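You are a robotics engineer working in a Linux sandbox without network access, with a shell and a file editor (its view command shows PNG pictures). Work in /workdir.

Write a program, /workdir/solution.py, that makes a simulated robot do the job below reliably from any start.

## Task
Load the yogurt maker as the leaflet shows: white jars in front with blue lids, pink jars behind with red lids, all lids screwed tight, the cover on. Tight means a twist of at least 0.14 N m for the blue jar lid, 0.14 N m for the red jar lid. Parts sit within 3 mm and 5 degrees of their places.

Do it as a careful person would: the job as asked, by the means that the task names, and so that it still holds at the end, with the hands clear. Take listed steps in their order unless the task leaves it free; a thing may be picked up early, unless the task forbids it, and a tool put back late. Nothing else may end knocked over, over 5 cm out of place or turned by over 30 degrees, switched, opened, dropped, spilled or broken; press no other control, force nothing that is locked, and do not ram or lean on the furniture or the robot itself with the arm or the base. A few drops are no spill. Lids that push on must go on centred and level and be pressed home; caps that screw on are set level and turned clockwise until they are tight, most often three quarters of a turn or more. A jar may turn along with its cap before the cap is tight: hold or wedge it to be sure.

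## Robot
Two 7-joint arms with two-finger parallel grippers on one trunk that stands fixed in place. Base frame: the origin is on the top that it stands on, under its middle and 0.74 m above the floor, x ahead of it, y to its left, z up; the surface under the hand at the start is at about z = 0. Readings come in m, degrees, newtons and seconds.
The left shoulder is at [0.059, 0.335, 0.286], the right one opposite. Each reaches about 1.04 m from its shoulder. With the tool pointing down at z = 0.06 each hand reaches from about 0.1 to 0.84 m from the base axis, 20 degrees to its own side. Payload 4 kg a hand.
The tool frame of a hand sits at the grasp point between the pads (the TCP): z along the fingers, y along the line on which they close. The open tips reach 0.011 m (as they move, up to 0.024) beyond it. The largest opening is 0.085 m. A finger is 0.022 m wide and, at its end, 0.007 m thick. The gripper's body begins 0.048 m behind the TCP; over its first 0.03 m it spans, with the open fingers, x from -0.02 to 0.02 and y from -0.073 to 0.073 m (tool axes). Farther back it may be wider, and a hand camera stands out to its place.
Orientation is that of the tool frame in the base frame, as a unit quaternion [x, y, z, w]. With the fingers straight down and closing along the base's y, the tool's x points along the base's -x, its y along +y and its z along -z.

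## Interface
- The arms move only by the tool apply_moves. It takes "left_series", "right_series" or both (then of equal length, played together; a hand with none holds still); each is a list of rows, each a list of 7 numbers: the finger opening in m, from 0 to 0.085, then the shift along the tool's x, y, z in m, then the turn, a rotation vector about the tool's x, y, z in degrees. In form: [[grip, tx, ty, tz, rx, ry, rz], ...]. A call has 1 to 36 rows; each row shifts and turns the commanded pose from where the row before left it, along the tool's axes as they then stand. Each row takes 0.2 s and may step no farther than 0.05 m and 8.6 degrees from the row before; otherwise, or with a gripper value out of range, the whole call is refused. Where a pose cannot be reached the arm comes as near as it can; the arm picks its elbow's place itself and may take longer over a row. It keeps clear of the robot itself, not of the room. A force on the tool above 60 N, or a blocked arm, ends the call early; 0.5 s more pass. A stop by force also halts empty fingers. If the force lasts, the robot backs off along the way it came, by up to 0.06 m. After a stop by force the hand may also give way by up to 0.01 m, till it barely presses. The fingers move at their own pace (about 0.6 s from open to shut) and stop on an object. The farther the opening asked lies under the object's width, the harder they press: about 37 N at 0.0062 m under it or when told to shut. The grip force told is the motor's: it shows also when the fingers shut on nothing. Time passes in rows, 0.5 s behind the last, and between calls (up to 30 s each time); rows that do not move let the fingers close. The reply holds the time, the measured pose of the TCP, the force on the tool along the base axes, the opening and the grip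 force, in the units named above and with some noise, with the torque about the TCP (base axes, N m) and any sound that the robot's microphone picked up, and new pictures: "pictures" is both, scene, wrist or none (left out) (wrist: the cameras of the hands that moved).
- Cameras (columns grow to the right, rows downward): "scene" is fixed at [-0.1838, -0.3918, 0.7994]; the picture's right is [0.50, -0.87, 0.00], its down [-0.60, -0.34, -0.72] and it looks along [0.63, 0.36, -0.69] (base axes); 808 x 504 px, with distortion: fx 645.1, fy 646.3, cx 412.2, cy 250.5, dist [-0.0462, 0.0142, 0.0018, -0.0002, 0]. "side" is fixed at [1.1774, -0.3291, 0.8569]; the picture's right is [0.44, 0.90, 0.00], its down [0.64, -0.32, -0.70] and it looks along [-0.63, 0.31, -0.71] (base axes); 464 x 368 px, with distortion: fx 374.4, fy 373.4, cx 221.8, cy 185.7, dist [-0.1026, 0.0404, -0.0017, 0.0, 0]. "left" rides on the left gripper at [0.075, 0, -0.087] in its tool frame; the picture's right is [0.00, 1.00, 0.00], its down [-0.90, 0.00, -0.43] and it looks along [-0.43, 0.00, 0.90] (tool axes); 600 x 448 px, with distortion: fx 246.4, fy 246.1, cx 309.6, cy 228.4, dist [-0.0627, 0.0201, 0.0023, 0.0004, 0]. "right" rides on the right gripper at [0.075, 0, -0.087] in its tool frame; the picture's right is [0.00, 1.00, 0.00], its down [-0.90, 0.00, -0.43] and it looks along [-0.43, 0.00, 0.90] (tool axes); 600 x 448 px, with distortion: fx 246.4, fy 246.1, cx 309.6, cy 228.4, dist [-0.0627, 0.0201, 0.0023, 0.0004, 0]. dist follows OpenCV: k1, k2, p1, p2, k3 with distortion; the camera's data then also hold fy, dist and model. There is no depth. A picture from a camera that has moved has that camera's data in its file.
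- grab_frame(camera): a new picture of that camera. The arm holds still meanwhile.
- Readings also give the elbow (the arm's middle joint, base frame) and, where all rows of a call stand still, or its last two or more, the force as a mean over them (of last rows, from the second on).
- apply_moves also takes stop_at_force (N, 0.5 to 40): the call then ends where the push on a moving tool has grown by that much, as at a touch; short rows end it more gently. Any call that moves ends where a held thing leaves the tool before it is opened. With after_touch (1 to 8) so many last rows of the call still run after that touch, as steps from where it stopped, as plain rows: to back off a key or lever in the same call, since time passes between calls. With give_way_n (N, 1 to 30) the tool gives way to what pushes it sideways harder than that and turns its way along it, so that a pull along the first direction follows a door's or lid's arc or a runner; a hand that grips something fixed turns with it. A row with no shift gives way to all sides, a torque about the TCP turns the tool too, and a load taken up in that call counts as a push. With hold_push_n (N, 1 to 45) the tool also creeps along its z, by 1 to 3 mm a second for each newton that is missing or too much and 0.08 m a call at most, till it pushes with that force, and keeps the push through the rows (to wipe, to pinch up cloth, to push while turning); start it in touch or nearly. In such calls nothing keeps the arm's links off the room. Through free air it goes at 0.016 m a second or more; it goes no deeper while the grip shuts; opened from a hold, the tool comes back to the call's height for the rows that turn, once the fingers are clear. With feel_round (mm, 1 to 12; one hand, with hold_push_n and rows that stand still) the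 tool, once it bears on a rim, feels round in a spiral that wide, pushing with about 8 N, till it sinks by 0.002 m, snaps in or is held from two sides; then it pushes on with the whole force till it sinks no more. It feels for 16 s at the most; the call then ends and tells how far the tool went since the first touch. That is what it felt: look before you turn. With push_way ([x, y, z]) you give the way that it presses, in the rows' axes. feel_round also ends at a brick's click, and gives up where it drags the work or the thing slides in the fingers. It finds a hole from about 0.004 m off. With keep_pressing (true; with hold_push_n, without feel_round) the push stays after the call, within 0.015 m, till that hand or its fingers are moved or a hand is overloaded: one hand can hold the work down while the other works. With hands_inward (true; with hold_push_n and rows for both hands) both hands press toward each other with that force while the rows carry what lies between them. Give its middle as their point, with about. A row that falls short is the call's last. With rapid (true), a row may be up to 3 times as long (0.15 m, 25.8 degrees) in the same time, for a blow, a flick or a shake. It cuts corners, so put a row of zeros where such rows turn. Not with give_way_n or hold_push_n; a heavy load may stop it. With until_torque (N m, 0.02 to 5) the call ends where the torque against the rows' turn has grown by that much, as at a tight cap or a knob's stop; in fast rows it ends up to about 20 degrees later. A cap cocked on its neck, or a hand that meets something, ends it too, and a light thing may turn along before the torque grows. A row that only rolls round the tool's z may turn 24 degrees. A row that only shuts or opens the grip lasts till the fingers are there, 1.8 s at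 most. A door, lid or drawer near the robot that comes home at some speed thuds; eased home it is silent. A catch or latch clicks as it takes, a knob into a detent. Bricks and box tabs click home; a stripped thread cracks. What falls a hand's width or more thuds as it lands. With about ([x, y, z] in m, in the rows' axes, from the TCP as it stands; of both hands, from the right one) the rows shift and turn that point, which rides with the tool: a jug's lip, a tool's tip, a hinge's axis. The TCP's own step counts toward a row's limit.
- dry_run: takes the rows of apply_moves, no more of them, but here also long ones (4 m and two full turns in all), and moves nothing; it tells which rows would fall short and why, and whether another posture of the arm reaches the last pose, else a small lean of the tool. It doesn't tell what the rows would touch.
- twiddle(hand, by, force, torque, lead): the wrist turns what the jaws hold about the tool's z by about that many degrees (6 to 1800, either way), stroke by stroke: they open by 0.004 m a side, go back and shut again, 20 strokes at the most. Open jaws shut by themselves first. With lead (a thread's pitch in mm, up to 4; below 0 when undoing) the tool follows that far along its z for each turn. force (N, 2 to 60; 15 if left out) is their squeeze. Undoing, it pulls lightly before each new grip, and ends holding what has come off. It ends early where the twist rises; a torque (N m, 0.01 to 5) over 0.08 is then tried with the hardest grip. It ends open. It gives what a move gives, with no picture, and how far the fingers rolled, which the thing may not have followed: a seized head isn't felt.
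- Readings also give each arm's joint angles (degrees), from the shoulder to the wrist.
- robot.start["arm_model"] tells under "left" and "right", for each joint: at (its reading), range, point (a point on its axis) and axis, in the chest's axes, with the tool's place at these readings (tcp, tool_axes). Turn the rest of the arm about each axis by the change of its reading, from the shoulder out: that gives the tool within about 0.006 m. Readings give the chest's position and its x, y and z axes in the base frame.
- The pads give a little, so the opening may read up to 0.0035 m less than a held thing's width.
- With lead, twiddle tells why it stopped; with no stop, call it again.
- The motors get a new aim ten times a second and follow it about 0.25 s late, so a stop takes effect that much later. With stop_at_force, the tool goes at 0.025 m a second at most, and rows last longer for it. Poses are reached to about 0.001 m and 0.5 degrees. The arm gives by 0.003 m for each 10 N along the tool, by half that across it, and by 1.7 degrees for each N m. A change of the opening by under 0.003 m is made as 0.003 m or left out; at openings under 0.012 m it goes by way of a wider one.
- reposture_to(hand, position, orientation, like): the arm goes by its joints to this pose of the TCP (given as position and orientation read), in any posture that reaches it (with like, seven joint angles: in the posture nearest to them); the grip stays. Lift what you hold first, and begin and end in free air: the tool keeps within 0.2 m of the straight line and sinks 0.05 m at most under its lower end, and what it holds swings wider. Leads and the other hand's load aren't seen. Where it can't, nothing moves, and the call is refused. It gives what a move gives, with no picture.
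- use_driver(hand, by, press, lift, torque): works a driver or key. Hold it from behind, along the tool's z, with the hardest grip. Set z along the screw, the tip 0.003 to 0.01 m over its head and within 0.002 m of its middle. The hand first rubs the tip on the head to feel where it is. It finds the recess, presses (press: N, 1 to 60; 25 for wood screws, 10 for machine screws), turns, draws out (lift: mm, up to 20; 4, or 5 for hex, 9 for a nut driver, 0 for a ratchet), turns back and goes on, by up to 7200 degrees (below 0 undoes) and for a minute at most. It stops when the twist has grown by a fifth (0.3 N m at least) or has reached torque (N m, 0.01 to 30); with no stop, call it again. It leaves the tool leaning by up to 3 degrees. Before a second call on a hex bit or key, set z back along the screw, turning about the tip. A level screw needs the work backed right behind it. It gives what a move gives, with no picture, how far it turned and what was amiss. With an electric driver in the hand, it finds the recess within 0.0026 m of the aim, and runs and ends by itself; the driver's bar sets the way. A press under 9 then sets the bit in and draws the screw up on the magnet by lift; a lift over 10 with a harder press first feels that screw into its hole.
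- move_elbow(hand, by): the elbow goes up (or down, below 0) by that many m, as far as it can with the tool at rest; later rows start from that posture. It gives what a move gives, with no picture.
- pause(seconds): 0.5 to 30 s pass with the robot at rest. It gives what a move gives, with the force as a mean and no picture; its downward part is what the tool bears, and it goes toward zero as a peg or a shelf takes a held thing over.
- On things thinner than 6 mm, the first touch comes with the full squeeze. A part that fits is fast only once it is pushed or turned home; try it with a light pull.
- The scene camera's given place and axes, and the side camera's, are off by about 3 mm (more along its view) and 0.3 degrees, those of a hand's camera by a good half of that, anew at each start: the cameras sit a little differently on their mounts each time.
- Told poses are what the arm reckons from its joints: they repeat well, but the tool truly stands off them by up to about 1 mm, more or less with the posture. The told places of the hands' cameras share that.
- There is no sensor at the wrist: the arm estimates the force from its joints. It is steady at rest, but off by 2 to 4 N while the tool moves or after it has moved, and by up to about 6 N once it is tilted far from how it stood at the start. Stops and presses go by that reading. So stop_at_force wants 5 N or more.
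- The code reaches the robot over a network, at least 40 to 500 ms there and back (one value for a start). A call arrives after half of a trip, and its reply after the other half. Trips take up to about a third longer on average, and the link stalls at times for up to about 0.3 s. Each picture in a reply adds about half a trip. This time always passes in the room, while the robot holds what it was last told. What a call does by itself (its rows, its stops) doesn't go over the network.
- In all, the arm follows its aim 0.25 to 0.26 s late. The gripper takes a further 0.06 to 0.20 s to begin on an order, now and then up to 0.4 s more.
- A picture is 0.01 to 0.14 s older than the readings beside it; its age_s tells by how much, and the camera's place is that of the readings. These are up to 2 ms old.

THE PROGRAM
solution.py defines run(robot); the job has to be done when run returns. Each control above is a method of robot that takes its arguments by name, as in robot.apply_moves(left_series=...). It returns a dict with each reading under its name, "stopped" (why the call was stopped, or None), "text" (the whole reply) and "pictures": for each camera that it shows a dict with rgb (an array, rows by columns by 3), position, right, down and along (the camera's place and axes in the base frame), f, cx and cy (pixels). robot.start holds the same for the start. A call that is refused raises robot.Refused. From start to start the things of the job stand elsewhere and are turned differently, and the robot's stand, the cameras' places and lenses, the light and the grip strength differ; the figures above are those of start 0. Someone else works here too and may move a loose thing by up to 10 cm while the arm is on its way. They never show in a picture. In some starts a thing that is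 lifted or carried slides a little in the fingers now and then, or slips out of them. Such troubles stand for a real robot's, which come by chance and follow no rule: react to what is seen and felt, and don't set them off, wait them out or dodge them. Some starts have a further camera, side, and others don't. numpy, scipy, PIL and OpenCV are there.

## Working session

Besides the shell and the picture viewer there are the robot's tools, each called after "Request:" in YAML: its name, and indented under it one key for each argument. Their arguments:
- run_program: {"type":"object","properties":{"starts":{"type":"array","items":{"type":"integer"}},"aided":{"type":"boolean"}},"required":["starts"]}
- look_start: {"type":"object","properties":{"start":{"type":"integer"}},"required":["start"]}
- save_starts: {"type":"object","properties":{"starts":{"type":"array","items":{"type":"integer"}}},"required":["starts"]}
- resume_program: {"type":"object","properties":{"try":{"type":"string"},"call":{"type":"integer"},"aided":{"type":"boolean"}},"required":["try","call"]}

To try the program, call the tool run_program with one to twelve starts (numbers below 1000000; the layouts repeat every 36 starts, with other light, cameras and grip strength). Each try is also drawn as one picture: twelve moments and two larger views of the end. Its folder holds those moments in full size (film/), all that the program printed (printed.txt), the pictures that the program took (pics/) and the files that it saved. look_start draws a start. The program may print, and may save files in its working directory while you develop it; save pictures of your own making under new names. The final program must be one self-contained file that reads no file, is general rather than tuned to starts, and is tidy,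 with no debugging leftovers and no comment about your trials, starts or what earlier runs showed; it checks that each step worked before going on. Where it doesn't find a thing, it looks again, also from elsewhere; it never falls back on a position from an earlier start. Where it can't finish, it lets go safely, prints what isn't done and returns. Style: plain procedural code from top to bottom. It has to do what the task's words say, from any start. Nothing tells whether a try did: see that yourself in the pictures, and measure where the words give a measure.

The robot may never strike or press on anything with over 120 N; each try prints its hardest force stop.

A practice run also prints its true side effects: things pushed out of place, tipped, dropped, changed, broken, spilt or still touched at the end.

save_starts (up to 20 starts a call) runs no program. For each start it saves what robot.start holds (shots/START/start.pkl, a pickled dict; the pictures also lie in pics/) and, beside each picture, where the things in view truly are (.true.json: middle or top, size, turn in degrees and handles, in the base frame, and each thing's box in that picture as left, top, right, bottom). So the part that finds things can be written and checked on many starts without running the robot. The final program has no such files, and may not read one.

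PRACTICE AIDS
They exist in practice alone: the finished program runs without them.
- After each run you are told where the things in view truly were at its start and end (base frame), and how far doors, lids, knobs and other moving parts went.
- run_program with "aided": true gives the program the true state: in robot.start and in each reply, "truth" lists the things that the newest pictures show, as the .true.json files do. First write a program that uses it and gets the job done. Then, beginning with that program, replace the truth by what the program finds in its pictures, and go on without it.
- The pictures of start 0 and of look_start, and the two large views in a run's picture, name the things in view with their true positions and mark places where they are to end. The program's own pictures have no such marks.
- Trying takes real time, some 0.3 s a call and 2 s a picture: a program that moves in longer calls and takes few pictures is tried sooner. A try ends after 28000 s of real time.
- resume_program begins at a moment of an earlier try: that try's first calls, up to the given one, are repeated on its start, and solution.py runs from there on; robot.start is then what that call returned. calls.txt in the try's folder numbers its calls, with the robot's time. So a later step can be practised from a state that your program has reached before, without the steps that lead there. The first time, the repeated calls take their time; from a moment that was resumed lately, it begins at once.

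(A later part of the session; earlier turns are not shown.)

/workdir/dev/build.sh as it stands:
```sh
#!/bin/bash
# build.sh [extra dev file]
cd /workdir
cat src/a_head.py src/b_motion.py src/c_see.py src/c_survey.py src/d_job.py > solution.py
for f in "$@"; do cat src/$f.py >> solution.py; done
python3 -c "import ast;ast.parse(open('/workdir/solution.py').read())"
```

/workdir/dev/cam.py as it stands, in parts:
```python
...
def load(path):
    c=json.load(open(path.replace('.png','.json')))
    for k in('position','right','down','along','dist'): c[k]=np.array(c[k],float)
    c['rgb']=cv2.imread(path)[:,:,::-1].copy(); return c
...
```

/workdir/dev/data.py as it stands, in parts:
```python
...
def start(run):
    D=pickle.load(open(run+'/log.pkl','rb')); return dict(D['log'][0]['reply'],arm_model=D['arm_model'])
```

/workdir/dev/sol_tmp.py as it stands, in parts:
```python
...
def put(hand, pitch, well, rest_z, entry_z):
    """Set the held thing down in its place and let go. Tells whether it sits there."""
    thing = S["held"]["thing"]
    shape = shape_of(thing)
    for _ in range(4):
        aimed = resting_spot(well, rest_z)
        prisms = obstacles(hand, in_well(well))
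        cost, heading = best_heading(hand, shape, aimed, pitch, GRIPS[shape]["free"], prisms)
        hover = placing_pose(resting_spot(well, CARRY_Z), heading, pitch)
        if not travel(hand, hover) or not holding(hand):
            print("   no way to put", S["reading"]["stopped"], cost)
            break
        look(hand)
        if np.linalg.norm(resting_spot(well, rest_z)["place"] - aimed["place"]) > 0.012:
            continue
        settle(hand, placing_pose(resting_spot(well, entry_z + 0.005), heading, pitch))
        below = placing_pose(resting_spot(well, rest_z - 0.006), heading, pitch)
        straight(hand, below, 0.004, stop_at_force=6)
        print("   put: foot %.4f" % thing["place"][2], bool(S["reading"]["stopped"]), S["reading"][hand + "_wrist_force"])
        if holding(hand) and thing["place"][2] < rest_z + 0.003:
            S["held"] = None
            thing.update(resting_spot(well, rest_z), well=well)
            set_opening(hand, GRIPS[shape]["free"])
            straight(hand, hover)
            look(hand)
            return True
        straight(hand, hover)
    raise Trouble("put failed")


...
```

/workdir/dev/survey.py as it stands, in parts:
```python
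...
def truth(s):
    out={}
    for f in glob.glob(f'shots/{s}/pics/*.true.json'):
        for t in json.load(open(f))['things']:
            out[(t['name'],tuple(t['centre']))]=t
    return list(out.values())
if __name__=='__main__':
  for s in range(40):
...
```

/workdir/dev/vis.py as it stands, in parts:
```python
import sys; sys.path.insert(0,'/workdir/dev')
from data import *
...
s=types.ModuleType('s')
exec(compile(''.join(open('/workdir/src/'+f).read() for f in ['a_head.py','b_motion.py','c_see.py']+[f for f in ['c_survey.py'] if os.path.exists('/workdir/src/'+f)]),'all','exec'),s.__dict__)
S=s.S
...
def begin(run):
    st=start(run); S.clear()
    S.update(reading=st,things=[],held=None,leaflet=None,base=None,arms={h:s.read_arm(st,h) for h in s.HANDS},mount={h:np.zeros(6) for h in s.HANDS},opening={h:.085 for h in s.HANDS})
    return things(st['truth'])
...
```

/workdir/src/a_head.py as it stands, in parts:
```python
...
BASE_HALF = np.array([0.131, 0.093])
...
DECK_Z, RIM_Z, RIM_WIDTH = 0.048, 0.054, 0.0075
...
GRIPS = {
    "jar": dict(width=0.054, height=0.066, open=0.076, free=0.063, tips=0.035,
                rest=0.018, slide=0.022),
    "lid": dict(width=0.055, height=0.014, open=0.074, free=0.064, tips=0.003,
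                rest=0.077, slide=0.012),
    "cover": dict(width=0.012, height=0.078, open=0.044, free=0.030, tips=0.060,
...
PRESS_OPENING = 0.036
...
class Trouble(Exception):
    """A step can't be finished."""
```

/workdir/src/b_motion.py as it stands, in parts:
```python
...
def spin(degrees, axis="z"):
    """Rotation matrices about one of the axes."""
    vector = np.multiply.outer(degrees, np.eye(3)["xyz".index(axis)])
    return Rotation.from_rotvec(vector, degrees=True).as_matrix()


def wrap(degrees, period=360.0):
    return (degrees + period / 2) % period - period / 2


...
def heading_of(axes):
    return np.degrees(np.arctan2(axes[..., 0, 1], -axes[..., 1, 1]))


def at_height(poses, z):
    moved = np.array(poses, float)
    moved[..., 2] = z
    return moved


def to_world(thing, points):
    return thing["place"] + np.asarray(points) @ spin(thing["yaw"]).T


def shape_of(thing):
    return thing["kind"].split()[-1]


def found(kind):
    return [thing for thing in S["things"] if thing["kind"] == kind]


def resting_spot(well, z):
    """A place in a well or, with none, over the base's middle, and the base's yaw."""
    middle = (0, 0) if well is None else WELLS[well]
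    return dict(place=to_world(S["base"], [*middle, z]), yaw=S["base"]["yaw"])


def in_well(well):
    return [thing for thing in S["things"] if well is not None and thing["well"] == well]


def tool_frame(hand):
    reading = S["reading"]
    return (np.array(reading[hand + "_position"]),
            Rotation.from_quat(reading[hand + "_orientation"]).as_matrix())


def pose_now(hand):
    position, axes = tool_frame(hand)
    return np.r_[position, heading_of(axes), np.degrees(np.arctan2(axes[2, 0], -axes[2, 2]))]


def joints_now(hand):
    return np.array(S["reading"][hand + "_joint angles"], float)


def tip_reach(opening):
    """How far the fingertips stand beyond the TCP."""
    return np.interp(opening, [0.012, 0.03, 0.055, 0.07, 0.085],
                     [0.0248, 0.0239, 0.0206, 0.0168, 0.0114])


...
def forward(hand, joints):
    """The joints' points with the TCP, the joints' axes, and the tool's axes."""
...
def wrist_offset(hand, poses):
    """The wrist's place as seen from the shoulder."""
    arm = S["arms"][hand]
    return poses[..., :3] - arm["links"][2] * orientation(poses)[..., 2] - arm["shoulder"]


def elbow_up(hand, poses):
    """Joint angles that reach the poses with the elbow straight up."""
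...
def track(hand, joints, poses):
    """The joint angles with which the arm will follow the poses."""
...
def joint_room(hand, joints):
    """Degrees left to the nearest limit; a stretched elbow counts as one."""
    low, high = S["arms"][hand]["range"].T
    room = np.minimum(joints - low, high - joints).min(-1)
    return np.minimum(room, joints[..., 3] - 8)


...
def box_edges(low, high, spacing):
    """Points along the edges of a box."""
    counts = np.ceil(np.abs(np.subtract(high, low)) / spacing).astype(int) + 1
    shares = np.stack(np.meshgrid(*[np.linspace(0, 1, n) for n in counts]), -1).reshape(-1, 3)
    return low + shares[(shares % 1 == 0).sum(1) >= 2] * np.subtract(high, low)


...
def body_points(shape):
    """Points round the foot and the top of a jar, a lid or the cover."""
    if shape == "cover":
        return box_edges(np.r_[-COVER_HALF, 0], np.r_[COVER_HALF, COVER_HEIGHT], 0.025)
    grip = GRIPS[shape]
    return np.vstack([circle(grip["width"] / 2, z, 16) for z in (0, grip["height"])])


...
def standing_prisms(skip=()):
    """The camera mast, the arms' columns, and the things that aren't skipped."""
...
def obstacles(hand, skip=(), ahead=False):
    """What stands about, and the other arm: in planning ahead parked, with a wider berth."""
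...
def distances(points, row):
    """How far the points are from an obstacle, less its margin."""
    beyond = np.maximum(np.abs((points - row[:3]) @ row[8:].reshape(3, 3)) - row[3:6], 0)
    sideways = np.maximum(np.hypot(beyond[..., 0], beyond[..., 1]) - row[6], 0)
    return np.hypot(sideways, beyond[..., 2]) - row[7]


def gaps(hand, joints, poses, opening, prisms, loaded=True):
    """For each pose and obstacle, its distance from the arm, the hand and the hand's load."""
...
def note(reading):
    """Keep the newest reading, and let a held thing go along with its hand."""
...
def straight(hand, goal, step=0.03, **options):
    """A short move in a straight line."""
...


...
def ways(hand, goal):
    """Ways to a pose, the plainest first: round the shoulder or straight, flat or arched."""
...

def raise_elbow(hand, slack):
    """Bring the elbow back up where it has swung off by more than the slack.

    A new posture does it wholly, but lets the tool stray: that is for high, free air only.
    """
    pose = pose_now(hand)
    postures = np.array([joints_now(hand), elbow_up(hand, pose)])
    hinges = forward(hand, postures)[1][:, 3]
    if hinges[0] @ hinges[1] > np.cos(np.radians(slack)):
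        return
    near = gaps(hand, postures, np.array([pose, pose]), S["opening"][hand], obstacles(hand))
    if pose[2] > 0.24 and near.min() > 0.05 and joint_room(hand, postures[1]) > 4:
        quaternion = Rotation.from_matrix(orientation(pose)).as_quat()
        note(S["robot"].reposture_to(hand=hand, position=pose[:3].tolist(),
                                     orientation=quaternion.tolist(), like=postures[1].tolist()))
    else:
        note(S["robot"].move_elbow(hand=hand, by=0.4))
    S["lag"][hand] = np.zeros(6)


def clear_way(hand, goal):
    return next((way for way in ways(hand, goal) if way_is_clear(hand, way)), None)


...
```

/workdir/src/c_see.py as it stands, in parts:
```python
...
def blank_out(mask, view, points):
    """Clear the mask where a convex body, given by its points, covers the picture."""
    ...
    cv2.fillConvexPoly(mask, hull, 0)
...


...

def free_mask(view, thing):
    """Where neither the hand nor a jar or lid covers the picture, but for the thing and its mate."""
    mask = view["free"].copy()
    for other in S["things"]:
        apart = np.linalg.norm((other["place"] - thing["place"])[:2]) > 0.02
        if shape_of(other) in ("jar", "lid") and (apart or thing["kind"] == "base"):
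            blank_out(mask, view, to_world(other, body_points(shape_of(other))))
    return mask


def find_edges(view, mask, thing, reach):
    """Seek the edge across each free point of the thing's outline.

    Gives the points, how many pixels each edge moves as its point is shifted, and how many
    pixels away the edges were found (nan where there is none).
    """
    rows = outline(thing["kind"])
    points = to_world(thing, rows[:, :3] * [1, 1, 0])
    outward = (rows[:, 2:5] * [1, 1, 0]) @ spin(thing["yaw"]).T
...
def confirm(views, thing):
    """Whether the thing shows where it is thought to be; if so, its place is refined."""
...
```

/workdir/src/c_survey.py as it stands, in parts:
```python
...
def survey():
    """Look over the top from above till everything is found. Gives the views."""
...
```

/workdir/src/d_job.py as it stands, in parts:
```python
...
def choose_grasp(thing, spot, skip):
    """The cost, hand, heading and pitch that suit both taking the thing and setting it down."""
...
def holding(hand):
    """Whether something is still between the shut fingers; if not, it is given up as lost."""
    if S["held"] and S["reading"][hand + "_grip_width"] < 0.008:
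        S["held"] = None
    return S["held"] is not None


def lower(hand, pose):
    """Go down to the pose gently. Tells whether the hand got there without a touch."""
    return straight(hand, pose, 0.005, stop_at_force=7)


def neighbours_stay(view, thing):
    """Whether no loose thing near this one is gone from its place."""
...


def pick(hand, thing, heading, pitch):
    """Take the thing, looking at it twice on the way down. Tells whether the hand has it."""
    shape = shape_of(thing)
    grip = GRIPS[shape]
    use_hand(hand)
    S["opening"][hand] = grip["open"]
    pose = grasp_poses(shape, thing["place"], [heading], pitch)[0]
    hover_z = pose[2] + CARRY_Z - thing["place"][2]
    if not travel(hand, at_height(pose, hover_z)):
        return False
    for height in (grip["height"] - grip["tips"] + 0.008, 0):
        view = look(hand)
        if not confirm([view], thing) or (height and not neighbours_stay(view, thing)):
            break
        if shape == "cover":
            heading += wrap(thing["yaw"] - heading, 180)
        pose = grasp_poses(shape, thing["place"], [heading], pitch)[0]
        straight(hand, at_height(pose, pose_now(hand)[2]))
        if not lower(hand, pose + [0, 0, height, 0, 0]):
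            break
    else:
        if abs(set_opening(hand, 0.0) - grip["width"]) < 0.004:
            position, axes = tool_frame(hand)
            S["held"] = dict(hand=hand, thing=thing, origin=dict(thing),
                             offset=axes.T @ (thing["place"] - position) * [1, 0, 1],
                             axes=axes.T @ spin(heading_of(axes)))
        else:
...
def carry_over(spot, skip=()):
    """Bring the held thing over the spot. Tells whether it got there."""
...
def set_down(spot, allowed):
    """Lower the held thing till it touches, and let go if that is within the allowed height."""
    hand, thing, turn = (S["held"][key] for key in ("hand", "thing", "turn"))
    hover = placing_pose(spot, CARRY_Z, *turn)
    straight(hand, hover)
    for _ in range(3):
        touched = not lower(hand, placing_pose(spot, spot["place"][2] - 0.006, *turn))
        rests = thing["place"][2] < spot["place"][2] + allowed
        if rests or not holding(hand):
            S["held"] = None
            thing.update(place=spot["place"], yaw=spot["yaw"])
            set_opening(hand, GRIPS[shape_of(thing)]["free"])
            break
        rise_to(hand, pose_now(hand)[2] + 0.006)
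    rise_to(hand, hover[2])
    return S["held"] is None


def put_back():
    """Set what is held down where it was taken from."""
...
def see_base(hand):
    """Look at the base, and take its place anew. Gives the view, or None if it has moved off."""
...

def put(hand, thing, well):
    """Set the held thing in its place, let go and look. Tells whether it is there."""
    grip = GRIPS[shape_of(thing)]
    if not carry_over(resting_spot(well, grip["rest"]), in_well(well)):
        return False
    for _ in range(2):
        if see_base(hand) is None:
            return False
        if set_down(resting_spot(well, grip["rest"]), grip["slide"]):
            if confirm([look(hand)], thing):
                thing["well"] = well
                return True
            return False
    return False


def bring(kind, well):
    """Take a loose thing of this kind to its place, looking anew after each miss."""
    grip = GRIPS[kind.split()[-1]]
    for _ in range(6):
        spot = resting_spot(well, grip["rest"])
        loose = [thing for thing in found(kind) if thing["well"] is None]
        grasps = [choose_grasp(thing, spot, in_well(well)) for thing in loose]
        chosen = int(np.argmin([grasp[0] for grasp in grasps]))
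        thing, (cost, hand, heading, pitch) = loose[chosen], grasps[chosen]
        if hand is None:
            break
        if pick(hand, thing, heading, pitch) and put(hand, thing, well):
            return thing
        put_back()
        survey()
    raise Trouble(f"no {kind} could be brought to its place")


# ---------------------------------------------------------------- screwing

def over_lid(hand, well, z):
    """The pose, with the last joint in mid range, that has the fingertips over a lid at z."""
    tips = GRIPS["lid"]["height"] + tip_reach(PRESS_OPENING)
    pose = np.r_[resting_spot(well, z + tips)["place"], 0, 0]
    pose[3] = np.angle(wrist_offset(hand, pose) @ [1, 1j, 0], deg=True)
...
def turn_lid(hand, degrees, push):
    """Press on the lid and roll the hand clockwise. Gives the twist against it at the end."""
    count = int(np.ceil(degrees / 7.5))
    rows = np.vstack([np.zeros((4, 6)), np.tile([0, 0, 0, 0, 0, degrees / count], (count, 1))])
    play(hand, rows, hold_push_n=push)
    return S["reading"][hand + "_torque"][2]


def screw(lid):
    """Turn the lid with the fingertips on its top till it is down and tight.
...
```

```bash
cd /workdir && python3 - <<'E'
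p='src/c_see.py'; t=open(p).read()
old=t[t.index('def free_mask'):t.index('def find_edges')]
t=t.replace(old,'''def free_mask(view, thing):
    """Where neither the hand nor another part may hide the thing in the picture."""
    mask = view["free"].copy()
    for other in S["things"]:
        apart = np.linalg.norm((other["place"] - thing["place"])[:2]) > 0.02
        if shape_of(other) in ("jar", "lid"):
            hides = apart or thing["kind"] == "base"
        else:
            hides = apart and other["kind"] == "base" and thing["place"][2] == 0
        if hides:
            blank_out(mask, view, to_world(other, body_points(shape_of(other))))
    return mask


''')
open(p,'w').write(t)
p='src/b_motion.py'; t=open(p).read()
t=t.replace('''    """Points round the foot and the top of a jar, a lid or the cover."""
''','''    """Points round the foot and the top of a part."""
    if shape == "base":
        return box_edges(np.r_[-BASE_HALF, 0], np.r_[BASE_HALF, RIM_Z], 0.05)
''')
open(p,'w').write(t)
p='src/d_job.py'; t=open(p).read()
t=t.replace("straight(hand, pose, 0.005, stop_at_force=7)","straight(hand, pose, 0.004, stop_at_force=6)")
t=t.replace("        straight(hand, at_height(pose, pose_now(hand)[2]))\n","")
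t=t.replace("def pick(hand, thing, heading, pitch):","def pick(hand, thing, heading, pitch, wary):").replace("(height and not neighbours_stay(view, thing))","(wary and height and not neighbours_stay(view, thing))")
t=t.replace("touched = not lower(","lower(")
old=t[t.index('def put(hand'):t.index('# ---------------------------------------------------------------- screwing')]
t=t.replace(old,'''def put(hand, thing, well):
    """Set the held thing down in its place, let go and look. Tells whether it is seen there."""
    grip = GRIPS[shape_of(thing)]
    if not carry_over(resting_spot(well, grip["rest"]), in_well(well)):
        return False
    for _ in range(2):
        if see_base(hand) is None:
            return False
        if set_down(resting_spot(well, grip["rest"]), grip["slide"]):
            return confirm([look(hand)], thing)
    return False


def sits_right(thing, well):
    spot = resting_spot(well, thing["place"][2])
    turned = abs(wrap(thing["yaw"] - spot["yaw"], 180))
    return np.linalg.norm(thing["place"] - spot["place"]) < 0.0035 and turned < 2


def bring(kind, well, askew=None):
    """Take a loose thing of this kind, or one that lies askew there, to its place."""
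    grip = GRIPS[kind.split()[-1]]
    for attempt in range(6):
        spot = resting_spot(well, grip["rest"])
        loose = [askew] if askew else [thing for thing in found(kind) if thing["well"] is None]
        grasps = [choose_grasp(thing, spot, in_well(well)) for thing in loose]
        chosen = int(np.argmin([grasp[0] for grasp in grasps]))
        thing, (_, hand, heading, pitch) = loose[chosen], grasps[chosen]
        if hand is None:
            break
        if pick(hand, thing, heading, pitch, attempt == 0) and put(hand, thing, well):
            if shape_of(thing) == "jar" or sits_right(thing, well):
                thing.update(resting_spot(well, grip["rest"]), well=well)
                return thing
            askew = thing
        else:
            put_back()
            survey()
            askew = None
    raise Trouble(f"no {kind} could be brought to its place")


''')
open(p,'w').write(t)
E
cat > src/log.py <<'E'


# ---- development log
import pickle as _pickle
import traceback as _tb
_run = run
_EV = []
_KINDS = {"yogurt maker base": "base", "white yogurt jar": "white jar", "pink yogurt jar": "pink jar",
          "blue jar lid": "blue lid", "red jar lid": "red lid", "clear cover": "cover", "yogurt maker leaflet": "leaflet"}


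def _say(*a, loud=False):
    line = "[%d t%.0f] " % (len(S["robot"].log) - 1, S["reading"]["time"]) + " ".join(str(x) for x in a)
    _EV.append(line)
    if loud:
        print(line[:160])


class _Spy:
    def __init__(self, robot):
        self._robot, self.log, self.start, self.Refused = robot, [], robot.start, robot.Refused
        self.truth = []
        self.keep("start", {}, robot.start)

    def keep(self, name, k, r):
        slim = {a: b for a, b in r.items() if a not in ("pictures", "arm_model")}
        slim["cams"] = {c: {a: b for a, b in p.items() if a != "rgb"} for c, p in (r.get("pictures") or {}).items()}
        if slim["cams"]:
            self.truth = r.get("truth") or []
        held = S.get("held")
        self.log.append(dict(name=name, args=k, reply=slim, held=held and dict(kind=held["thing"]["kind"], offset=held["offset"].copy(), axes=held["axes"].copy()),
                             things=[dict(t) for t in S.get("things", [])], mount={h: m.copy() for h, m in S.get("mount", {}).items()}))
        if r.get("stopped") and "as was asked" not in r["stopped"]:
            _say("STOP", r["stopped"][:200], loud="held thing left" not in r["stopped"] or bool(held))
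        for line in r.get("text", "").split("\n"):
            if name not in ("move_elbow", "start") and any(w in line for w in ("out of reach", "sound", "thud", "crack", "click", "clear of")):
                _say("TEXT", line[:200], loud=True)

    def __getattr__(self, name):
        def call(**k):
            r = getattr(self._robot, name)(**k)
            self.keep(name, k, r)
            return r
        return call


def _err(thing):
    own = [t for t in S["robot"].truth if _KINDS.get(t["name"]) == thing["kind"]]
    if not own:
        return ""
    t = min(own, key=lambda t: np.linalg.norm(thing["place"][:2] - t["centre"][:2]))
    e = thing["place"] - np.r_[t["centre"][:2], t["foot_top_z"][0]]
    return "err %s" % np.round(e * 1e3, 1) + (" yaw %.1f" % wrap(thing["yaw"] - t["yaw"], 180 if thing["kind"] == "cover" else 360) if thing["kind"] in ("base", "cover") else "") + (" TILT %s" % t["tilt"] if t["tilt"] > 1 else "")


def _wrap(name, after):
    inner = globals()[name]

    def outer(*a, **k):
        r = inner(*a, **k)
        after(r, *a, **k)
        return r
    globals()[name] = outer


_last = {}
_wrap("fit", lambda r, views, thing, **k: _last.update(q=r, place=thing["place"]))
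_wrap("confirm", lambda r, views, thing: len(views) == 1 and _say("confirm", thing["kind"], r, "q%.2f" % _last["q"], np.round(_last["place"], 4), _err(thing), loud=not r))
_wrap("neighbours_stay", lambda r, *a: r or _say("neighbour gone", loud=True))
_wrap("search", lambda r, views: _say("search", len(views), r, loud=bool(r) or S["working"] is not None))
_wrap("calibrate", lambda r, hand: _say("calibrate", hand, r, "q%.2f" % _last["q"], np.round(S["mount"][hand] * 1e3, 1), loud=not r))
_wrap("read_wall", lambda r, view, side: _say("wall", r, side, loud=not r))
_wrap("travel", lambda r, hand, goal: r or _say("no travel", hand, np.round(goal, 3), loud=True))
_wrap("pick", lambda r, hand, thing, heading, pitch, wary: _say("PICK", r, thing["kind"], hand, round(heading), pitch, S["reading"][hand + "_grip_width"], loud=not r))
_wrap("put", lambda r, hand, thing, well: _say("PUT", r, thing["kind"], well, "off", np.round((thing["place"] - resting_spot(well, 0)["place"])[:2] * 1e3, 1), "yaw %.1f" % wrap(thing["yaw"] - S["base"]["yaw"], 180), loud=not r))
_wrap("lower", lambda r, hand, pose: S["held"] and _say("lower", r, "foot %.4f" % S["held"]["thing"]["place"][2], S["reading"][hand + "_grip_width"], S["reading"][hand + "_wrist_force"]))
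_wrap("sits_right", lambda r, *a: r or _say("askew", loud=True))
_wrap("touch_lid", lambda r, hand, middle, sweep: _last.update(touch=r - 0.014 - tip_reach(PRESS_OPENING)))
_wrap("turn_lid", lambda r, hand, degrees, push: _say("turn", hand, degrees, push, "touch %.4f" % _last["touch"], "twist", r, S["reading"][hand + "_wrist_force"], S["reading"][hand + "_grip_width"]))


def run(robot):
    S.clear()
    _EV.clear()
    spy = _Spy(robot)
    try:
        _run(spy)
    except Exception:
        print(_tb.format_exc()[-900:])
    finally:
        _pickle.dump(dict(log=spy.log, arm_model=robot.start.get("arm_model")), open("log.pkl", "wb"))
        open("events.txt", "w").write("\n".join(_EV) + "\n")
E
cat > dev/mock.py <<'E'
"""Kinematic stand-in for the robot: checks the planning on all layouts (optionally with things moved)."""
import sys,pickle,time,io,contextlib,types,copy,os; sys.path.insert(0,'/workdir/dev')
os.environ['OMP_NUM_THREADS']='1'; os.environ['OPENBLAS_NUM_THREADS']='1'
import numpy as np
from scipy.spatial.transform import Rotation as Rot
from survey import truth
from data import things
sol=types.ModuleType('s'); exec(compile(''.join(open('/workdir/src/'+f).read() for f in ['a_head.py','b_motion.py','c_see.py','c_survey.py','d_job.py']),'all','exec'),sol.__dict__)
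S=sol.S
def pose_of(p,R): return np.r_[p,sol.heading_of(R),np.degrees(np.arctan2(R[2,0],-R[2,2]))]
class Mock:
    class Refused(Exception): pass
    def __init__(s,n,seed):
        s.start=pickle.load(open(f'/workdir/shots/{n}/start.pkl','rb')); s.T=things(truth(n)); s.seed=seed
        s.q={h:np.array(s.start[h+'_joint angles']) for h in sol.HANDS}; s.g={h:.085 for h in sol.HANDS}; s.t=0; s.calls=0; s.pics=0; s.rep=0; s.el=0; s.roll=0; s.width=.054; s.notes=[]
    def read(s,stopped=None):
        r=dict(stopped=stopped,time=round(s.t,1),text='')
        for h in sol.HANDS:
            pts,ax,R=sol.forward(h,s.q[h]); r[h+'_position']=pts[-1]; r[h+'_orientation']=Rot.from_matrix(R).as_quat(); r[h+'_joint angles']=np.round(s.q[h],1).tolist()
            r[h+'_grip_width']=s.g[h] or s.width; r[h+'_wrist_force']=[0,0,0]; r[h+'_torque']=[0,0,.2]; r[h+'_elbow']=np.round(pts[3],3)
        return r
    def apply_moves(s,left_series=None,right_series=None,**k):
        s.calls+=1
        for h,rows in(('left',left_series),('right',right_series)):
            if not rows: continue
            assert 1<=len(rows)<=36
            pts,ax,R=sol.forward(h,s.q[h]); p=pts[-1]
            if 'hold_push_n' not in k and s.g[h]!=rows[0][0] and rows[0][0]==.036: s.roll=0
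            for row in rows:
                row=np.array(row); s.g[h]=row[0]
                assert np.linalg.norm(row[1:4])<=.05 and (np.linalg.norm(row[4:])<=8.6 or (not row[1:6].any() and abs(row[6])<=24)),row
                p=p+R@row[1:4]; R=R@Rot.from_rotvec(row[4:],degrees=True).as_matrix(); stop=None
                floor=.077-min(s.roll,450)/450*.005+.014+sol.tip_reach(.036)
                if 'stop_at_force' in k and row[0]==.036 and p[2]<floor: p[2]=floor; stop='touch'
                s.q[h]=sol.track(h,s.q[h],pose_of(p,R)[None])[0]
                pts=sol.forward(h,s.q[h])[0]
                if sol.joint_room(h,s.q[h])<0 or np.linalg.norm(pts[-1]-p)>.003: s.notes.append('LIMIT %s %s %s'%(h,np.round(s.q[h]),np.round(p,3)))
                s.t+=max(.2,np.linalg.norm(row[1:4])/.025*('stop_at_force' in k))
                if 'hold_push_n' in k: s.roll+=row[6]
                if stop: s.t+=.8; return s.read(stop)
        s.t+=.8; return s.read()
    def reposture_to(s,hand,position,orientation,like):
        pose=pose_of(position,Rot.from_quat(orientation).as_matrix())
        s.q[hand]=sol.track(hand,np.array(like),np.array([pose,pose]))[-1]; s.t+=2; s.rep+=1; s.calls+=1; return s.read()
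    def move_elbow(s,hand,by):
        pose=sol.pose_now(hand); up=sol.elbow_up(hand,pose); s.el+=1; s.calls+=1; s.t+=2
        for _ in range(30):
            hinges=sol.forward(hand,np.array([s.q[hand],up]))[1][:,3]
            if hinges[0]@hinges[1]>np.cos(np.radians(24)): break
            s.q[hand]=sol.track(hand,s.q[hand]+.1*(up-s.q[hand]),np.array([pose,pose]))[-1]
        return s.read()
def look(hand): S['robot'].pics+=1; return {}
def search(views):
    m=S['robot']
    if not S['things']:
        S['things']=m.T; S['base']=sol.found('base')[0]
        if m.seed:
            rng=np.random.default_rng(m.seed)
            for t in m.T:
                if sol.shape_of(t) in('jar','lid') and rng.random()<.5:
                    for _ in range(20):
                        a=rng.uniform(0,6.3); p=t['place']+rng.uniform(.04,.1)*np.array([np.cos(a),np.sin(a),0])
                        if min(sol.distances(p+[0,0,.01],r) for r in sol.standing_prisms([t]))>.047: t['place']=p; break
    else: m.notes.append('resurvey')
    return []
sol.look=look; sol.search=search; sol.confirm=lambda v,t:True; sol.fit=lambda *a,**k:1.0; sol.read_wall=lambda v,side:-side
_travel=sol.travel; _pick=sol.pick; _choose=sol.choose_grasp
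def travel(hand,goal):
    ok=_travel(hand,goal)
    if not ok: S['robot'].notes.append('no way %s %s->%s'%(hand,np.round(sol.pose_now(hand),2),np.round(goal,2)))
    return ok
def pick(hand,thing,heading,pitch,*a):
    m=S['robot']; m.width=sol.GRIPS[sol.shape_of(thing)]['width']; m.plans.append('%s%d:%.0f'%(hand[0],pitch,m.costs.get(id(thing),0))); return _pick(hand,thing,heading,pitch,*a)
def choose(thing,*a):
    r=_choose(thing,*a); S['robot'].costs[id(thing)]=r[0]; return r
sol.travel=travel; sol.pick=pick; sol.choose_grasp=choose
def one(a):
    n,seed=a; m=Mock(n,seed); m.plans=[]; m.costs={}; t=time.time(); out=io.StringIO()
    with contextlib.redirect_stdout(out): sol.run(m)
    return ' '.join(map(str,[n,'cpu %.0f sim %.0f calls %d pics %d rep %d el %d'%(time.time()-t,m.t,m.calls,m.pics,m.rep,m.el),' '.join(m.plans),m.notes[:3] or '',out.getvalue().strip()]))
if __name__=='__main__':
    from multiprocessing import Pool
    seed=int(os.environ.get('SEED',0)); starts=[int(a) for a in sys.argv[1:]] or range(36)
    for o in Pool(2).imap(one,[(n,seed and seed*100+n) for n in starts]): print(o,flush=True)
E
dev/build.sh log && timeout 560 python3 dev/mock.py
```

```text
0 cpu 7 sim 801 calls 335 pics 71 rep 5 el 15 r0:2 r0:2 l0:3 r0:1 r30:4 r15:4 r0:2 r0:3 r0:4 r0:1 r0:2 r0:2 l30:7 ['no way left [ 0.47  0.05  0.19  0.   30.  ]->[ 0.4   0.31  0.5  -4.   25.  ]'] Not done: the left arm finds no way to its resting place
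1 cpu 7 sim 836 calls 345 pics 71 rep 7 el 15 l0:3 l0:2 r0:3 l0:2 r0:1 r30:4 r0:2 l0:4 l0:6 l0:1 l0:2 r15:3 l45:9 ['LIMIT left [  77.   29.   46.  123.  100.    6. -138.] [0.533 0.082 0.189]', 'LIMIT left [  86.   18.   57.  123.   94.    5. -119.] [0.521 0.095 0.225]', 'LIMIT left [135.  33. 117. 132. -93.  21.  66.] [0.501 0.108 0.256]'] 
2 cpu 7 sim 824 calls 342 pics 71 rep 4 el 20 r0:2 l0:3 l0:3 r0:1 r0:2 r0:3 r0:2 r0:4 r0:5 r0:1 r0:2 l0:2 r0:2  
3 cpu 3 sim 393 calls 168 pics 35 rep 6 el 4 l0:3 l0:2 l0:4 l0:0 r15:3  Not done: a red lid doesn't screw down
4 cpu 6 sim 828 calls 341 pics 71 rep 6 el 16 r0:3 r0:2 l0:3 l0:1 r0:2 r15:2 r0:2 r0:3 l0:5 l0:1 l0:1 r0:2 l30:6  
5 cpu 2 sim 390 calls 166 pics 35 rep 4 el 3 l0:3 l0:2 l0:2 l0:1 r15:4  Not done: a red lid doesn't screw down
6 cpu 6 sim 816 calls 342 pics 71 rep 4 el 20 r0:2 r0:2 r0:3 r0:0 r0:0 r15:2 r0:2 r0:3 l0:5 l0:1 l0:1 r0:2 l30:6  
7 cpu 6 sim 826 calls 341 pics 71 rep 6 el 19 r0:2 r0:2 r0:3 r0:0 r0:0 r15:2 r0:3 l0:4 r15:6 r0:1 r0:1 r0:2 l15:4  
8 cpu 7 sim 812 calls 334 pics 71 rep 5 el 9 l0:3 l0:2 r0:4 l0:2 r0:3 r45:5 r0:3 r15:4 r0:5 r0:1 r0:2 r30:4 l45:8  
9 cpu 7 sim 827 calls 339 pics 71 rep 4 el 13 l0:3 l0:3 r15:4 r15:2 l15:6 r45:6 l0:3 l0:3 l0:4 l0:1 r0:2 r30:4 l45:9  
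10 cpu 0 sim 32 calls 10 pics 9 rep 1 el 0  ['no way left [ 0.39  0.09  0.25 62.66  0.  ]->[ 0.4   0.31  0.5  -4.   25.  ]'] Not done: the left arm finds no way to its resting place
11 cpu 6 sim 825 calls 342 pics 71 rep 4 el 19 l0:3 l0:2 l0:3 l0:1 r15:3 r30:3 r0:3 l0:4 l0:4 l0:1 r0:2 r30:6 l45:11  
12 cpu 6 sim 824 calls 339 pics 71 rep 5 el 14 l0:3 l0:2 l0:2 l0:1 r15:3 r45:7 r0:3 r0:3 l0:5 l0:1 r0:2 r15:3 l45:8 ['LIMIT left [ 83.  36.  67. 117. -71.  13.  36.] [0.569 0.086 0.213]'] 
13 cpu 6 sim 794 calls 327 pics 71 rep 4 el 6 l0:3 l0:2 l0:3 l15:2 l0:2 r15:3 r0:3 r0:4 r15:5 r0:1 r0:1 r0:1 l30:6  
14 cpu 7 sim 826 calls 340 pics 71 rep 6 el 12 r0:2 r0:3 l0:3 r0:1 r0:0 l0:2 r0:3 l0:4 r0:6 r0:2 l0:2 r0:4 r0:1  
15 cpu 6 sim 815 calls 341 pics 71 rep 4 el 19 r0:3 r0:2 r0:3 r0:0 r0:0 r30:5 r0:3 r0:3 l0:5 l0:1 r0:2 r15:2 l45:10  
16 cpu 2 sim 410 calls 172 pics 35 rep 6 el 5 l0:3 l0:2 r0:3 l0:1 r15:3  Not done: a red lid doesn't screw down
17 cpu 7 sim 824 calls 333 pics 71 rep 3 el 7 r0:3 r0:2 r0:3 r0:1 l0:2 r-15:5 r0:2 r0:3 r0:4 l15:4 l0:3 l30:5 r0:2  
18 cpu 6 sim 814 calls 338 pics 71 rep 6 el 13 r0:3 l0:3 l0:4 l0:0 l0:0 r0:1 r0:2 r0:4 l0:5 l0:1 l0:1 r0:2 r30:6  
19 cpu 6 sim 811 calls 334 pics 71 rep 4 el 11 l0:3 l0:2 l0:2 l0:1 r15:3 r45:5 l0:3 l0:3 l0:5 l0:1 r0:2 r30:4 l45:10  
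20 cpu 6 sim 801 calls 329 pics 71 rep 4 el 5 l0:3 l0:3 r0:3 l0:1 r0:1 r30:3 r0:3 r0:3 r0:4 r0:1 r0:1 r15:2 l30:6  
21 cpu 6 sim 837 calls 343 pics 71 rep 4 el 17 l0:3 l0:3 r0:3 l0:1 r15:3 r45:5 l0:3 l0:3 l0:4 l0:1 r0:2 r30:4 l45:9  
22 cpu 6 sim 821 calls 342 pics 71 rep 4 el 20 r0:3 r0:3 r15:6 r0:0 r0:1 r30:4 r0:2 r0:3 l0:5 l0:1 l0:2 r0:2 l30:6  
23 cpu 7 sim 817 calls 335 pics 71 rep 4 el 12 r0:3 l0:3 l-15:5 r0:1 r0:0 l0:2 r0:3 r0:4 r-15:8 r0:1 r0:2 l0:2 r0:2  
24 cpu 6 sim 813 calls 335 pics 71 rep 4 el 13 l0:3 l0:3 l0:5 l0:1 r0:1 r45:5 r0:3 r0:3 l0:5 l0:1 r0:2 r15:3 l45:10  
25 cpu 6 sim 825 calls 337 pics 71 rep 4 el 13 l0:2 r0:3 r0:3 r0:1 r0:2 l0:2 l0:3 l0:3 r15:7 r0:1 l0:2 l0:2 r0:2  
26 cpu 2 sim 404 calls 169 pics 35 rep 4 el 4 l0:3 l0:2 r0:3 l0:2 r15:3  Not done: a red lid doesn't screw down
27 cpu 6 sim 811 calls 335 pics 71 rep 5 el 10 l0:3 l0:2 l0:4 l0:0 r0:1 r30:4 r0:2 r0:3 l0:5 l0:1 l0:1 r0:2 l30:6  
28 cpu 2 sim 394 calls 168 pics 35 rep 5 el 5 l0:3 l0:2 l0:3 l0:0 r15:3  Not done: a red lid doesn't screw down
29 cpu 7 sim 836 calls 338 pics 71 rep 4 el 14 l15:3 l0:2 l0:3 r-30:6 l15:7 l-15:6 l0:3 l0:3 r0:6 l0:2 l0:2 r-30:8 r0:2  
30 cpu 1 sim 145 calls 49 pics 36 rep 6 el 4  ['resurvey', 'resurvey'] Not done: the base and its front can't be made out
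31 cpu 7 sim 823 calls 336 pics 71 rep 4 el 12 l0:3 r0:4 l-15:6 l0:0 r0:2 r0:1 r0:2 r0:3 r0:4 l0:2 l0:1 l15:4 r0:2  
32 cpu 8 sim 815 calls 332 pics 71 rep 6 el 7 r0:2 r0:2 l0:5 l0:0 l15:5 r-15:7 r0:3 r0:3 r15:6 l0:2 l0:2 l55:20 r0:2  
33 cpu 3 sim 402 calls 167 pics 35 rep 4 el 2 l0:3 l0:2 r0:3 l0:2 r15:3  Not done: a red lid doesn't screw down
34 cpu 3 sim 264 calls 100 pics 34 rep 3 el 1 r0:3 r0:2 r0:3 r-15:4 l0:3 ['no way left [  0.4    0.17   0.36 -26.37   0.  ]->[  0.47  -0.25   0.17 -55.1    0.  ]'] Not done: the red lid can't be reached
35 cpu 6 sim 825 calls 337 pics 71 rep 4 el 12 l0:4 l0:2 r0:3 l0:2 r15:3 r45:6 l0:3 l0:3 l0:4 l0:1 l15:3 r0:2 l45:10  
```

```bash
cd /workdir && cat > dev/t11.py <<'E'
from vis import *
for run in('runs/015_start35','runs/015_start29'):
    begin(run); L=pickle.load(open(run+'/log.pkl','rb'))['log']; last=None; n=0
    for i,e in enumerate(L):
        r=e['reply']
        if e['name']=='reposture_to':
            h=e['args']['hand']; q0=np.array(last[h+'_joint angles']); q1=np.array(r[h+'_joint angles'])
            P,A,R=s.forward(h,np.linspace(q0,q1,21)); d=P[:,-1]-P[0,-1]; k=np.linalg.norm(d,axis=1).argmax()
            sw=np.degrees(np.arccos(A[0,3]@A[-1,3]))
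            n+=1
            if n<9: print(i,h,'swivel %.0f'%sw,'dq',(q1-q0)[[0,2,4,6]].round(),'miss %.1f'%np.abs(q1-e['args']['like']).max(),'stray',(d[k]*1e3).round(),'tilt %.0f'%np.degrees(np.arccos((R[:,:,2]@R[0,:,2]).clip(-1,1).min())),'dt %.1f'%(r['time']-last['time']),r['text'].split('time:')[0][:150].strip())
        if 'left_position' in r: last=r
E
python3 dev/t11.py
```

```text
20 left swivel 27 dq [-14. -35.  24. -14.] miss 1.4 stray [-4.  3. -8.] tilt 2 dt 2.5 
24 right swivel 23 dq [ 10.  29. -21.  10.] miss 1.7 stray [-3. -1. -5.] tilt 1 dt 3.0 
29 right swivel 31 dq [ 13.  38. -29.  14.] miss 1.8 stray [-6. -1. -9.] tilt 2 dt 2.6 
153 right swivel 47 dq [ 11.  50. -46.  15.] miss 2.2 stray [-14.  -0. -13.] tilt 3 dt 3.7 
183 right swivel 47 dq [ 20.  54. -47.  26.] miss 0.8 stray [-23.  -6. -22.] tilt 5 dt 4.2 
200 left swivel 22 dq [  8.  25. -21.   9.] miss 1.1 stray [-3.  1. -4.] tilt 1 dt 2.5 
304 left swivel 44 dq [-25. -55.  45. -29.] miss 0.6 stray [-20.  16. -25.] tilt 6 dt 3.8 
2 right swivel 19 dq [-32. -47.  14. -15.] miss 2.1 stray [-2. -1. -8.] tilt 2 dt 2.9 
19 left swivel 18 dq [-10. -23.  18. -10.] miss 1.0 stray [-1.  3. -4.] tilt 1 dt 2.2 
29 right swivel 20 dq [ 58.  72. -18.  21.] miss 7.5 stray [ -7.  -3. -18.] tilt 4 dt 4.6 
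31 left swivel 21 dq [-48. -29. -16.  16.] miss 1.3 stray [-6.  0.  5.] tilt 1 dt 3.8 
34 left swivel 20 dq [ 17.  30. -22.  17.] miss 1.4 stray [-2.  5. -7.] tilt 2 dt 3.8 
122 right swivel 25 dq [ 38.  51. -36.  38.] miss 0.9 stray [-19.  -1. -12.] tilt 4 dt 3.9 
152 right swivel 54 dq [ 49.  80. -57.  60.] miss 0.9 stray [-67. -13. -35.] tilt 15 dt 4.5 
186 left swivel 39 dq [-24. -49.  40. -27.] miss 1.0 stray [ -6.  19. -20.] tilt 5 dt 3.9 
```

```bash
cd /workdir && python3 - <<'E'
p='src/b_motion.py'; t=open(p).read()
old=t[t.index('def raise_elbow('):t.index('def clear_way(')]
t=t.replace(old,'''def swivel(hand):
    """How far the elbow has swung off its highest place."""
    hinges = forward(hand, np.array([joints_now(hand), elbow_up(hand, pose_now(hand))]))[1][:, 3]
    return np.degrees(np.arccos(min(hinges[0] @ hinges[1], 1)))


def raise_elbow(hand, slack):
    """Bring the elbow back up if it has swung off by more than the slack.

    The last part takes a new posture, on the way to which the tool strays, so it needs room.
    """
    if swivel(hand) > 30:
        note(S["robot"].move_elbow(hand=hand, by=0.4))
        S["lag"][hand] = np.zeros(6)
    pose = pose_now(hand)
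    postures = np.linspace(joints_now(hand), elbow_up(hand, pose), 3)
    stray = np.linalg.norm(forward(hand, postures[1])[0][-1] - pose[:3])
    near = gaps(hand, postures, np.tile(pose, (3, 1)), S["opening"][hand], obstacles(hand))
    if (swivel(hand) > slack and near.min() > 1.5 * stray + 0.015
            and joint_room(hand, postures[2]) > 4):
        quaternion = Rotation.from_matrix(orientation(pose)).as_quat()
        note(S["robot"].reposture_to(hand=hand, position=pose[:3].tolist(),
                                     orientation=quaternion.tolist(), like=postures[2].tolist()))
        S["lag"][hand] = np.zeros(6)


''')
open(p,'w').write(t)
p='dev/mock.py'; t=open(p).read()
t=t.replace("            if 'hold_push_n' not in k and s.g[h]!=rows[0][0] and rows[0][0]==.036: s.roll=0\n","")
t=t.replace("sol.travel=travel;","_screw=sol.screw\ndef screw(lid): S['robot'].roll=0; return _screw(lid)\nsol.screw=screw\nsol.travel=travel;")
t=t.replace("    return ok\ndef pick","""    if not ok and os.environ.get('WHY'): why(hand,goal)
    return ok
def why(hand,goal):
    s=sol; P=lambda *a:print(*a,file=sys.stderr)
    P('WHY',hand,'from',np.round(s.pose_now(hand),3),np.round(s.joints_now(hand)),'to',np.round(goal,3),np.round(s.elbow_up(hand,goal)))
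    for k,w in enumerate(s.ways(hand,goal)):
        if k not in (0,1,2,3,8,10,16): continue
        q=np.vstack([s.joints_now(hand),s.track(hand,s.joints_now(hand),w)]); room=s.joint_room(hand,q); ob=s.obstacles(hand)
        near=s.gaps(hand,q,np.vstack([s.pose_now(hand),w]),S['opening'][hand],ob); bad=near-np.minimum(.004,near[0]-.002); i,j=np.unravel_index(bad.argmin(),bad.shape)
        c=s.forward(hand,q)[0]; e=(c[:,3]-c[:,1])@s.spin(s.found('leaflet')[0]['yaw'])[:,1]
        P('   ',k,'reach %.3f'%np.linalg.norm(s.wrist_offset(hand,w),axis=1).max(),'room %.0f@%d/%d'%(room.min(),room.argmin(),len(w)),np.round(q[room.argmin()]),'end',np.round(q[-1]),'elbow %.3f..%.3f max %.3f'%(e[0],e[-1],e.max()),'gap %.3f@%d ob%d'%(near[i,j],i,j),np.round(ob[j][:3],2))
def pick""")
open(p,'w').write(t)
E
WHY=1 python3 dev/mock.py 0 10 34 1 2>&1 | cut -c1-250
```

```text
WHY left from [ 0.386  0.087  0.25  62.663  0.   ] [ 61.  18.  32.  99. -10.  66. -89.] to [ 0.4   0.31  0.5  -4.   25.  ] [  4. -13.  -0.  87.   0.  81.  -0.]
    0 reach 0.537 room 33@11/11 [ 62. -19.  35.  88.  20.  84. -20.] end [ 62. -19.  35.  88.  20.  84. -20.] elbow -0.118..0.124 max 0.124 gap 0.080@11 ob3 [0.06 0.34 0.  ]
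    1 reach 0.537 room 32@10/10 [ 64. -20.  35.  88.  21.  85. -21.] end [ 64. -20.  35.  88.  21.  85. -21.] elbow -0.118..0.129 max 0.129 gap 0.080@10 ob3 [0.06 0.34 0.  ]
    2 reach 0.537 room 33@13/13 [ 58. -18.  33.  88.  18.  84. -18.] end [ 58. -18.  33.  88.  18.  84. -18.] elbow -0.118..0.114 max 0.114 gap 0.044@6 ob24 [0.46 0.34 0.11]
    3 reach 0.567 room 32@12/12 [ 66. -20.  36.  88.  22.  85. -22.] end [ 66. -20.  36.  88.  22.  85. -22.] elbow -0.118..0.134 max 0.134 gap 0.080@12 ob3 [0.06 0.34 0.  ]
    8 reach 0.586 room 22@10/12 [ 59. -11.  36.  76.  17.  95. -28.] end [ 61. -19.  34.  88.  20.  84. -20.] elbow -0.118..0.123 max 0.123 gap 0.081@12 ob3 [0.06 0.34 0.  ]
    10 reach 0.586 room 23@12/14 [ 56. -13.  43.  76.  16.  94. -18.] end [ 59. -19.  33.  88.  19.  84. -19.] elbow -0.118..0.117 max 0.117 gap 0.081@14 ob3 [0.06 0.34 0.  ]
    16 reach 0.741 room -19@13/19 [ 23.  15.  37.  13. -11. 136. -13.] end [ 59. -19.  33.  88.  19.  84. -19.] elbow -0.118..0.117 max 0.117 gap 0.081@19 ob3 [0.06 0.34 0.  ]
WHY left from [ 4.0000e-01  1.6700e-01  3.6000e-01 -2.6371e+01  4.0000e-03] [26.  9.  0. 87. -0. 84.  1.] to [  0.468  -0.246   0.166 -55.097   0.   ] [ 55.  71.  -0.   9.   0. 100.   0.]
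    0 reach 0.733 room 5@12/12 [54. 69. -6. 13.  6. 97. -0.] end [54. 69. -6. 13.  6. 97. -0.] elbow 0.057..0.226 max 0.226 gap 0.052@12 ob21 [ 0.47 -0.25  0.08]
    1 reach 0.733 room 5@12/12 [54. 69. -7. 13.  7. 97. -0.] end [54. 69. -7. 13.  7. 97. -0.] elbow 0.057..0.227 max 0.227 gap 0.052@12 ob21 [ 0.47 -0.25  0.08]
    2 reach 0.733 room 5@13/13 [54. 69. -4. 13.  4. 98. -0.] end [54. 69. -4. 13.  4. 98. -0.] elbow 0.057..0.225 max 0.225 gap 0.052@13 ob21 [ 0.47 -0.25  0.08]
    3 reach 0.733 room 5@13/13 [54. 70. -9. 13.  8. 98. -1.] end [54. 70. -9. 13.  8. 98. -1.] elbow 0.057..0.228 max 0.228 gap 0.052@13 ob21 [ 0.47 -0.25  0.08]
    8 reach 0.733 room 4@13/13 [54. 70. -6. 12.  5. 98. -0.] end [54. 70. -6. 12.  5. 98. -0.] elbow 0.057..0.226 max 0.226 gap 0.052@13 ob21 [ 0.47 -0.25  0.08]
    10 reach 0.733 room 5@14/14 [54. 70. -4. 13.  4. 98.  0.] end [54. 70. -4. 13.  4. 98.  0.] elbow 0.057..0.225 max 0.225 gap 0.052@14 ob21 [ 0.47 -0.25  0.08]
    16 reach 0.786 room -40@15/21 [ 50.  72.   1. -32.  -0. 141.   1.] end [55. 70. -0. 12.  0. 98.  0.] elbow 0.057..0.223 max 0.249 gap 0.052@21 ob21 [ 0.47 -0.25  0.08]
WHY left from [ 0.47   0.054  0.191  0.    30.   ] [ 71.  23.  32. 114.  20.  25. -60.] to [ 0.4   0.31  0.5  -4.   25.  ] [  4. -13.  -0.  87.   0.  80.  -0.]
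    0 reach 0.538 room 30@2/11 [ 65.  13.  30. 115.  20.  32. -51.] end [ 58. -18.  33.  88.  18.  84. -18.] elbow -0.156..0.112 max 0.112 gap 0.041@0 ob17 [0.48 0.05 0.09]
    1 reach 0.538 room 30@2/11 [ 69.  11.  32. 115.  21.  34. -54.] end [ 66. -20.  36.  88.  22.  85. -22.] elbow -0.156..0.132 max 0.132 gap 0.041@0 ob17 [0.48 0.05 0.09]
    2 reach 0.538 room 31@1/12 [ 66.  19.  30. 114.  20.  27. -55.] end [ 45. -16.  27.  88.  13.  82. -13.] elbow -0.156..0.083 max 0.083 gap 0.041@0 ob17 [0.48 0.05 0.09]
    3 reach 0.538 room 28@11/11 [ 80. -25.  40.  88.  30.  89. -30.] end [ 80. -25.  40.  88.  30.  89. -30.] elbow -0.156..0.169 max 0.169 gap 0.041@0 ob17 [0.48 0.05 0.09]
    8 reach 0.558 room 31@0/12 [ 71.  23.  32. 114.  20.  25. -60.] end [ 61. -19.  34.  88.  20.  84. -20.] elbow -0.156..0.119 max 0.119 gap 0.041@0 ob17 [0.48 0.05 0.09]
    10 reach 0.563 room 31@0/12 [ 71.  23.  32. 114.  20.  25. -60.] end [ 51. -17.  30.  88.  16.  83. -15.] elbow -0.156..0.096 max 0.096 gap 0.041@0 ob17 [0.48 0.05 0.09]
    16 reach 0.717 room -3@14/19 [ 41.   9.  49.  28. -12. 120.   1.] end [ 64. -20.  35.  88.  21.  85. -21.] elbow -0.156..0.125 max 0.125 gap 0.041@0 ob17 [0.48 0.05 0.09]
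0 cpu 7 sim 786 calls 327 pics 71 rep 10 el 1 r0:2 r0:2 l0:3 r0:1 r30:4 r15:4 r0:2 r0:3 r0:4 r0:1 r0:2 r0:2 l30:7 ['no way left [ 0.47  0.05  0.19  0.   30.  ]->[ 0.4   0.31  0.5  -4.   25.  ]'] Not done: the left arm finds no way to its resting plac
10 cpu 0 sim 32 calls 10 pics 9 rep 1 el 0  ['no way left [ 0.39  0.09  0.25 62.66  0.  ]->[ 0.4   0.31  0.5  -4.   25.  ]'] Not done: the left arm finds no way to its resting place
34 cpu 3 sim 264 calls 100 pics 34 rep 4 el 0 r0:3 r0:2 r0:3 r-15:4 l0:3 ['no way left [  0.4    0.17   0.36 -26.37   0.  ]->[  0.47  -0.25   0.17 -55.1    0.  ]'] Not done: the red lid can't be reached
1 cpu 7 sim 811 calls 332 pics 71 rep 9 el 1 l0:3 l0:2 r0:3 l0:2 r0:1 r30:4 r0:2 l0:4 l0:6 l0:1 l0:2 r15:3 l45:9  
```

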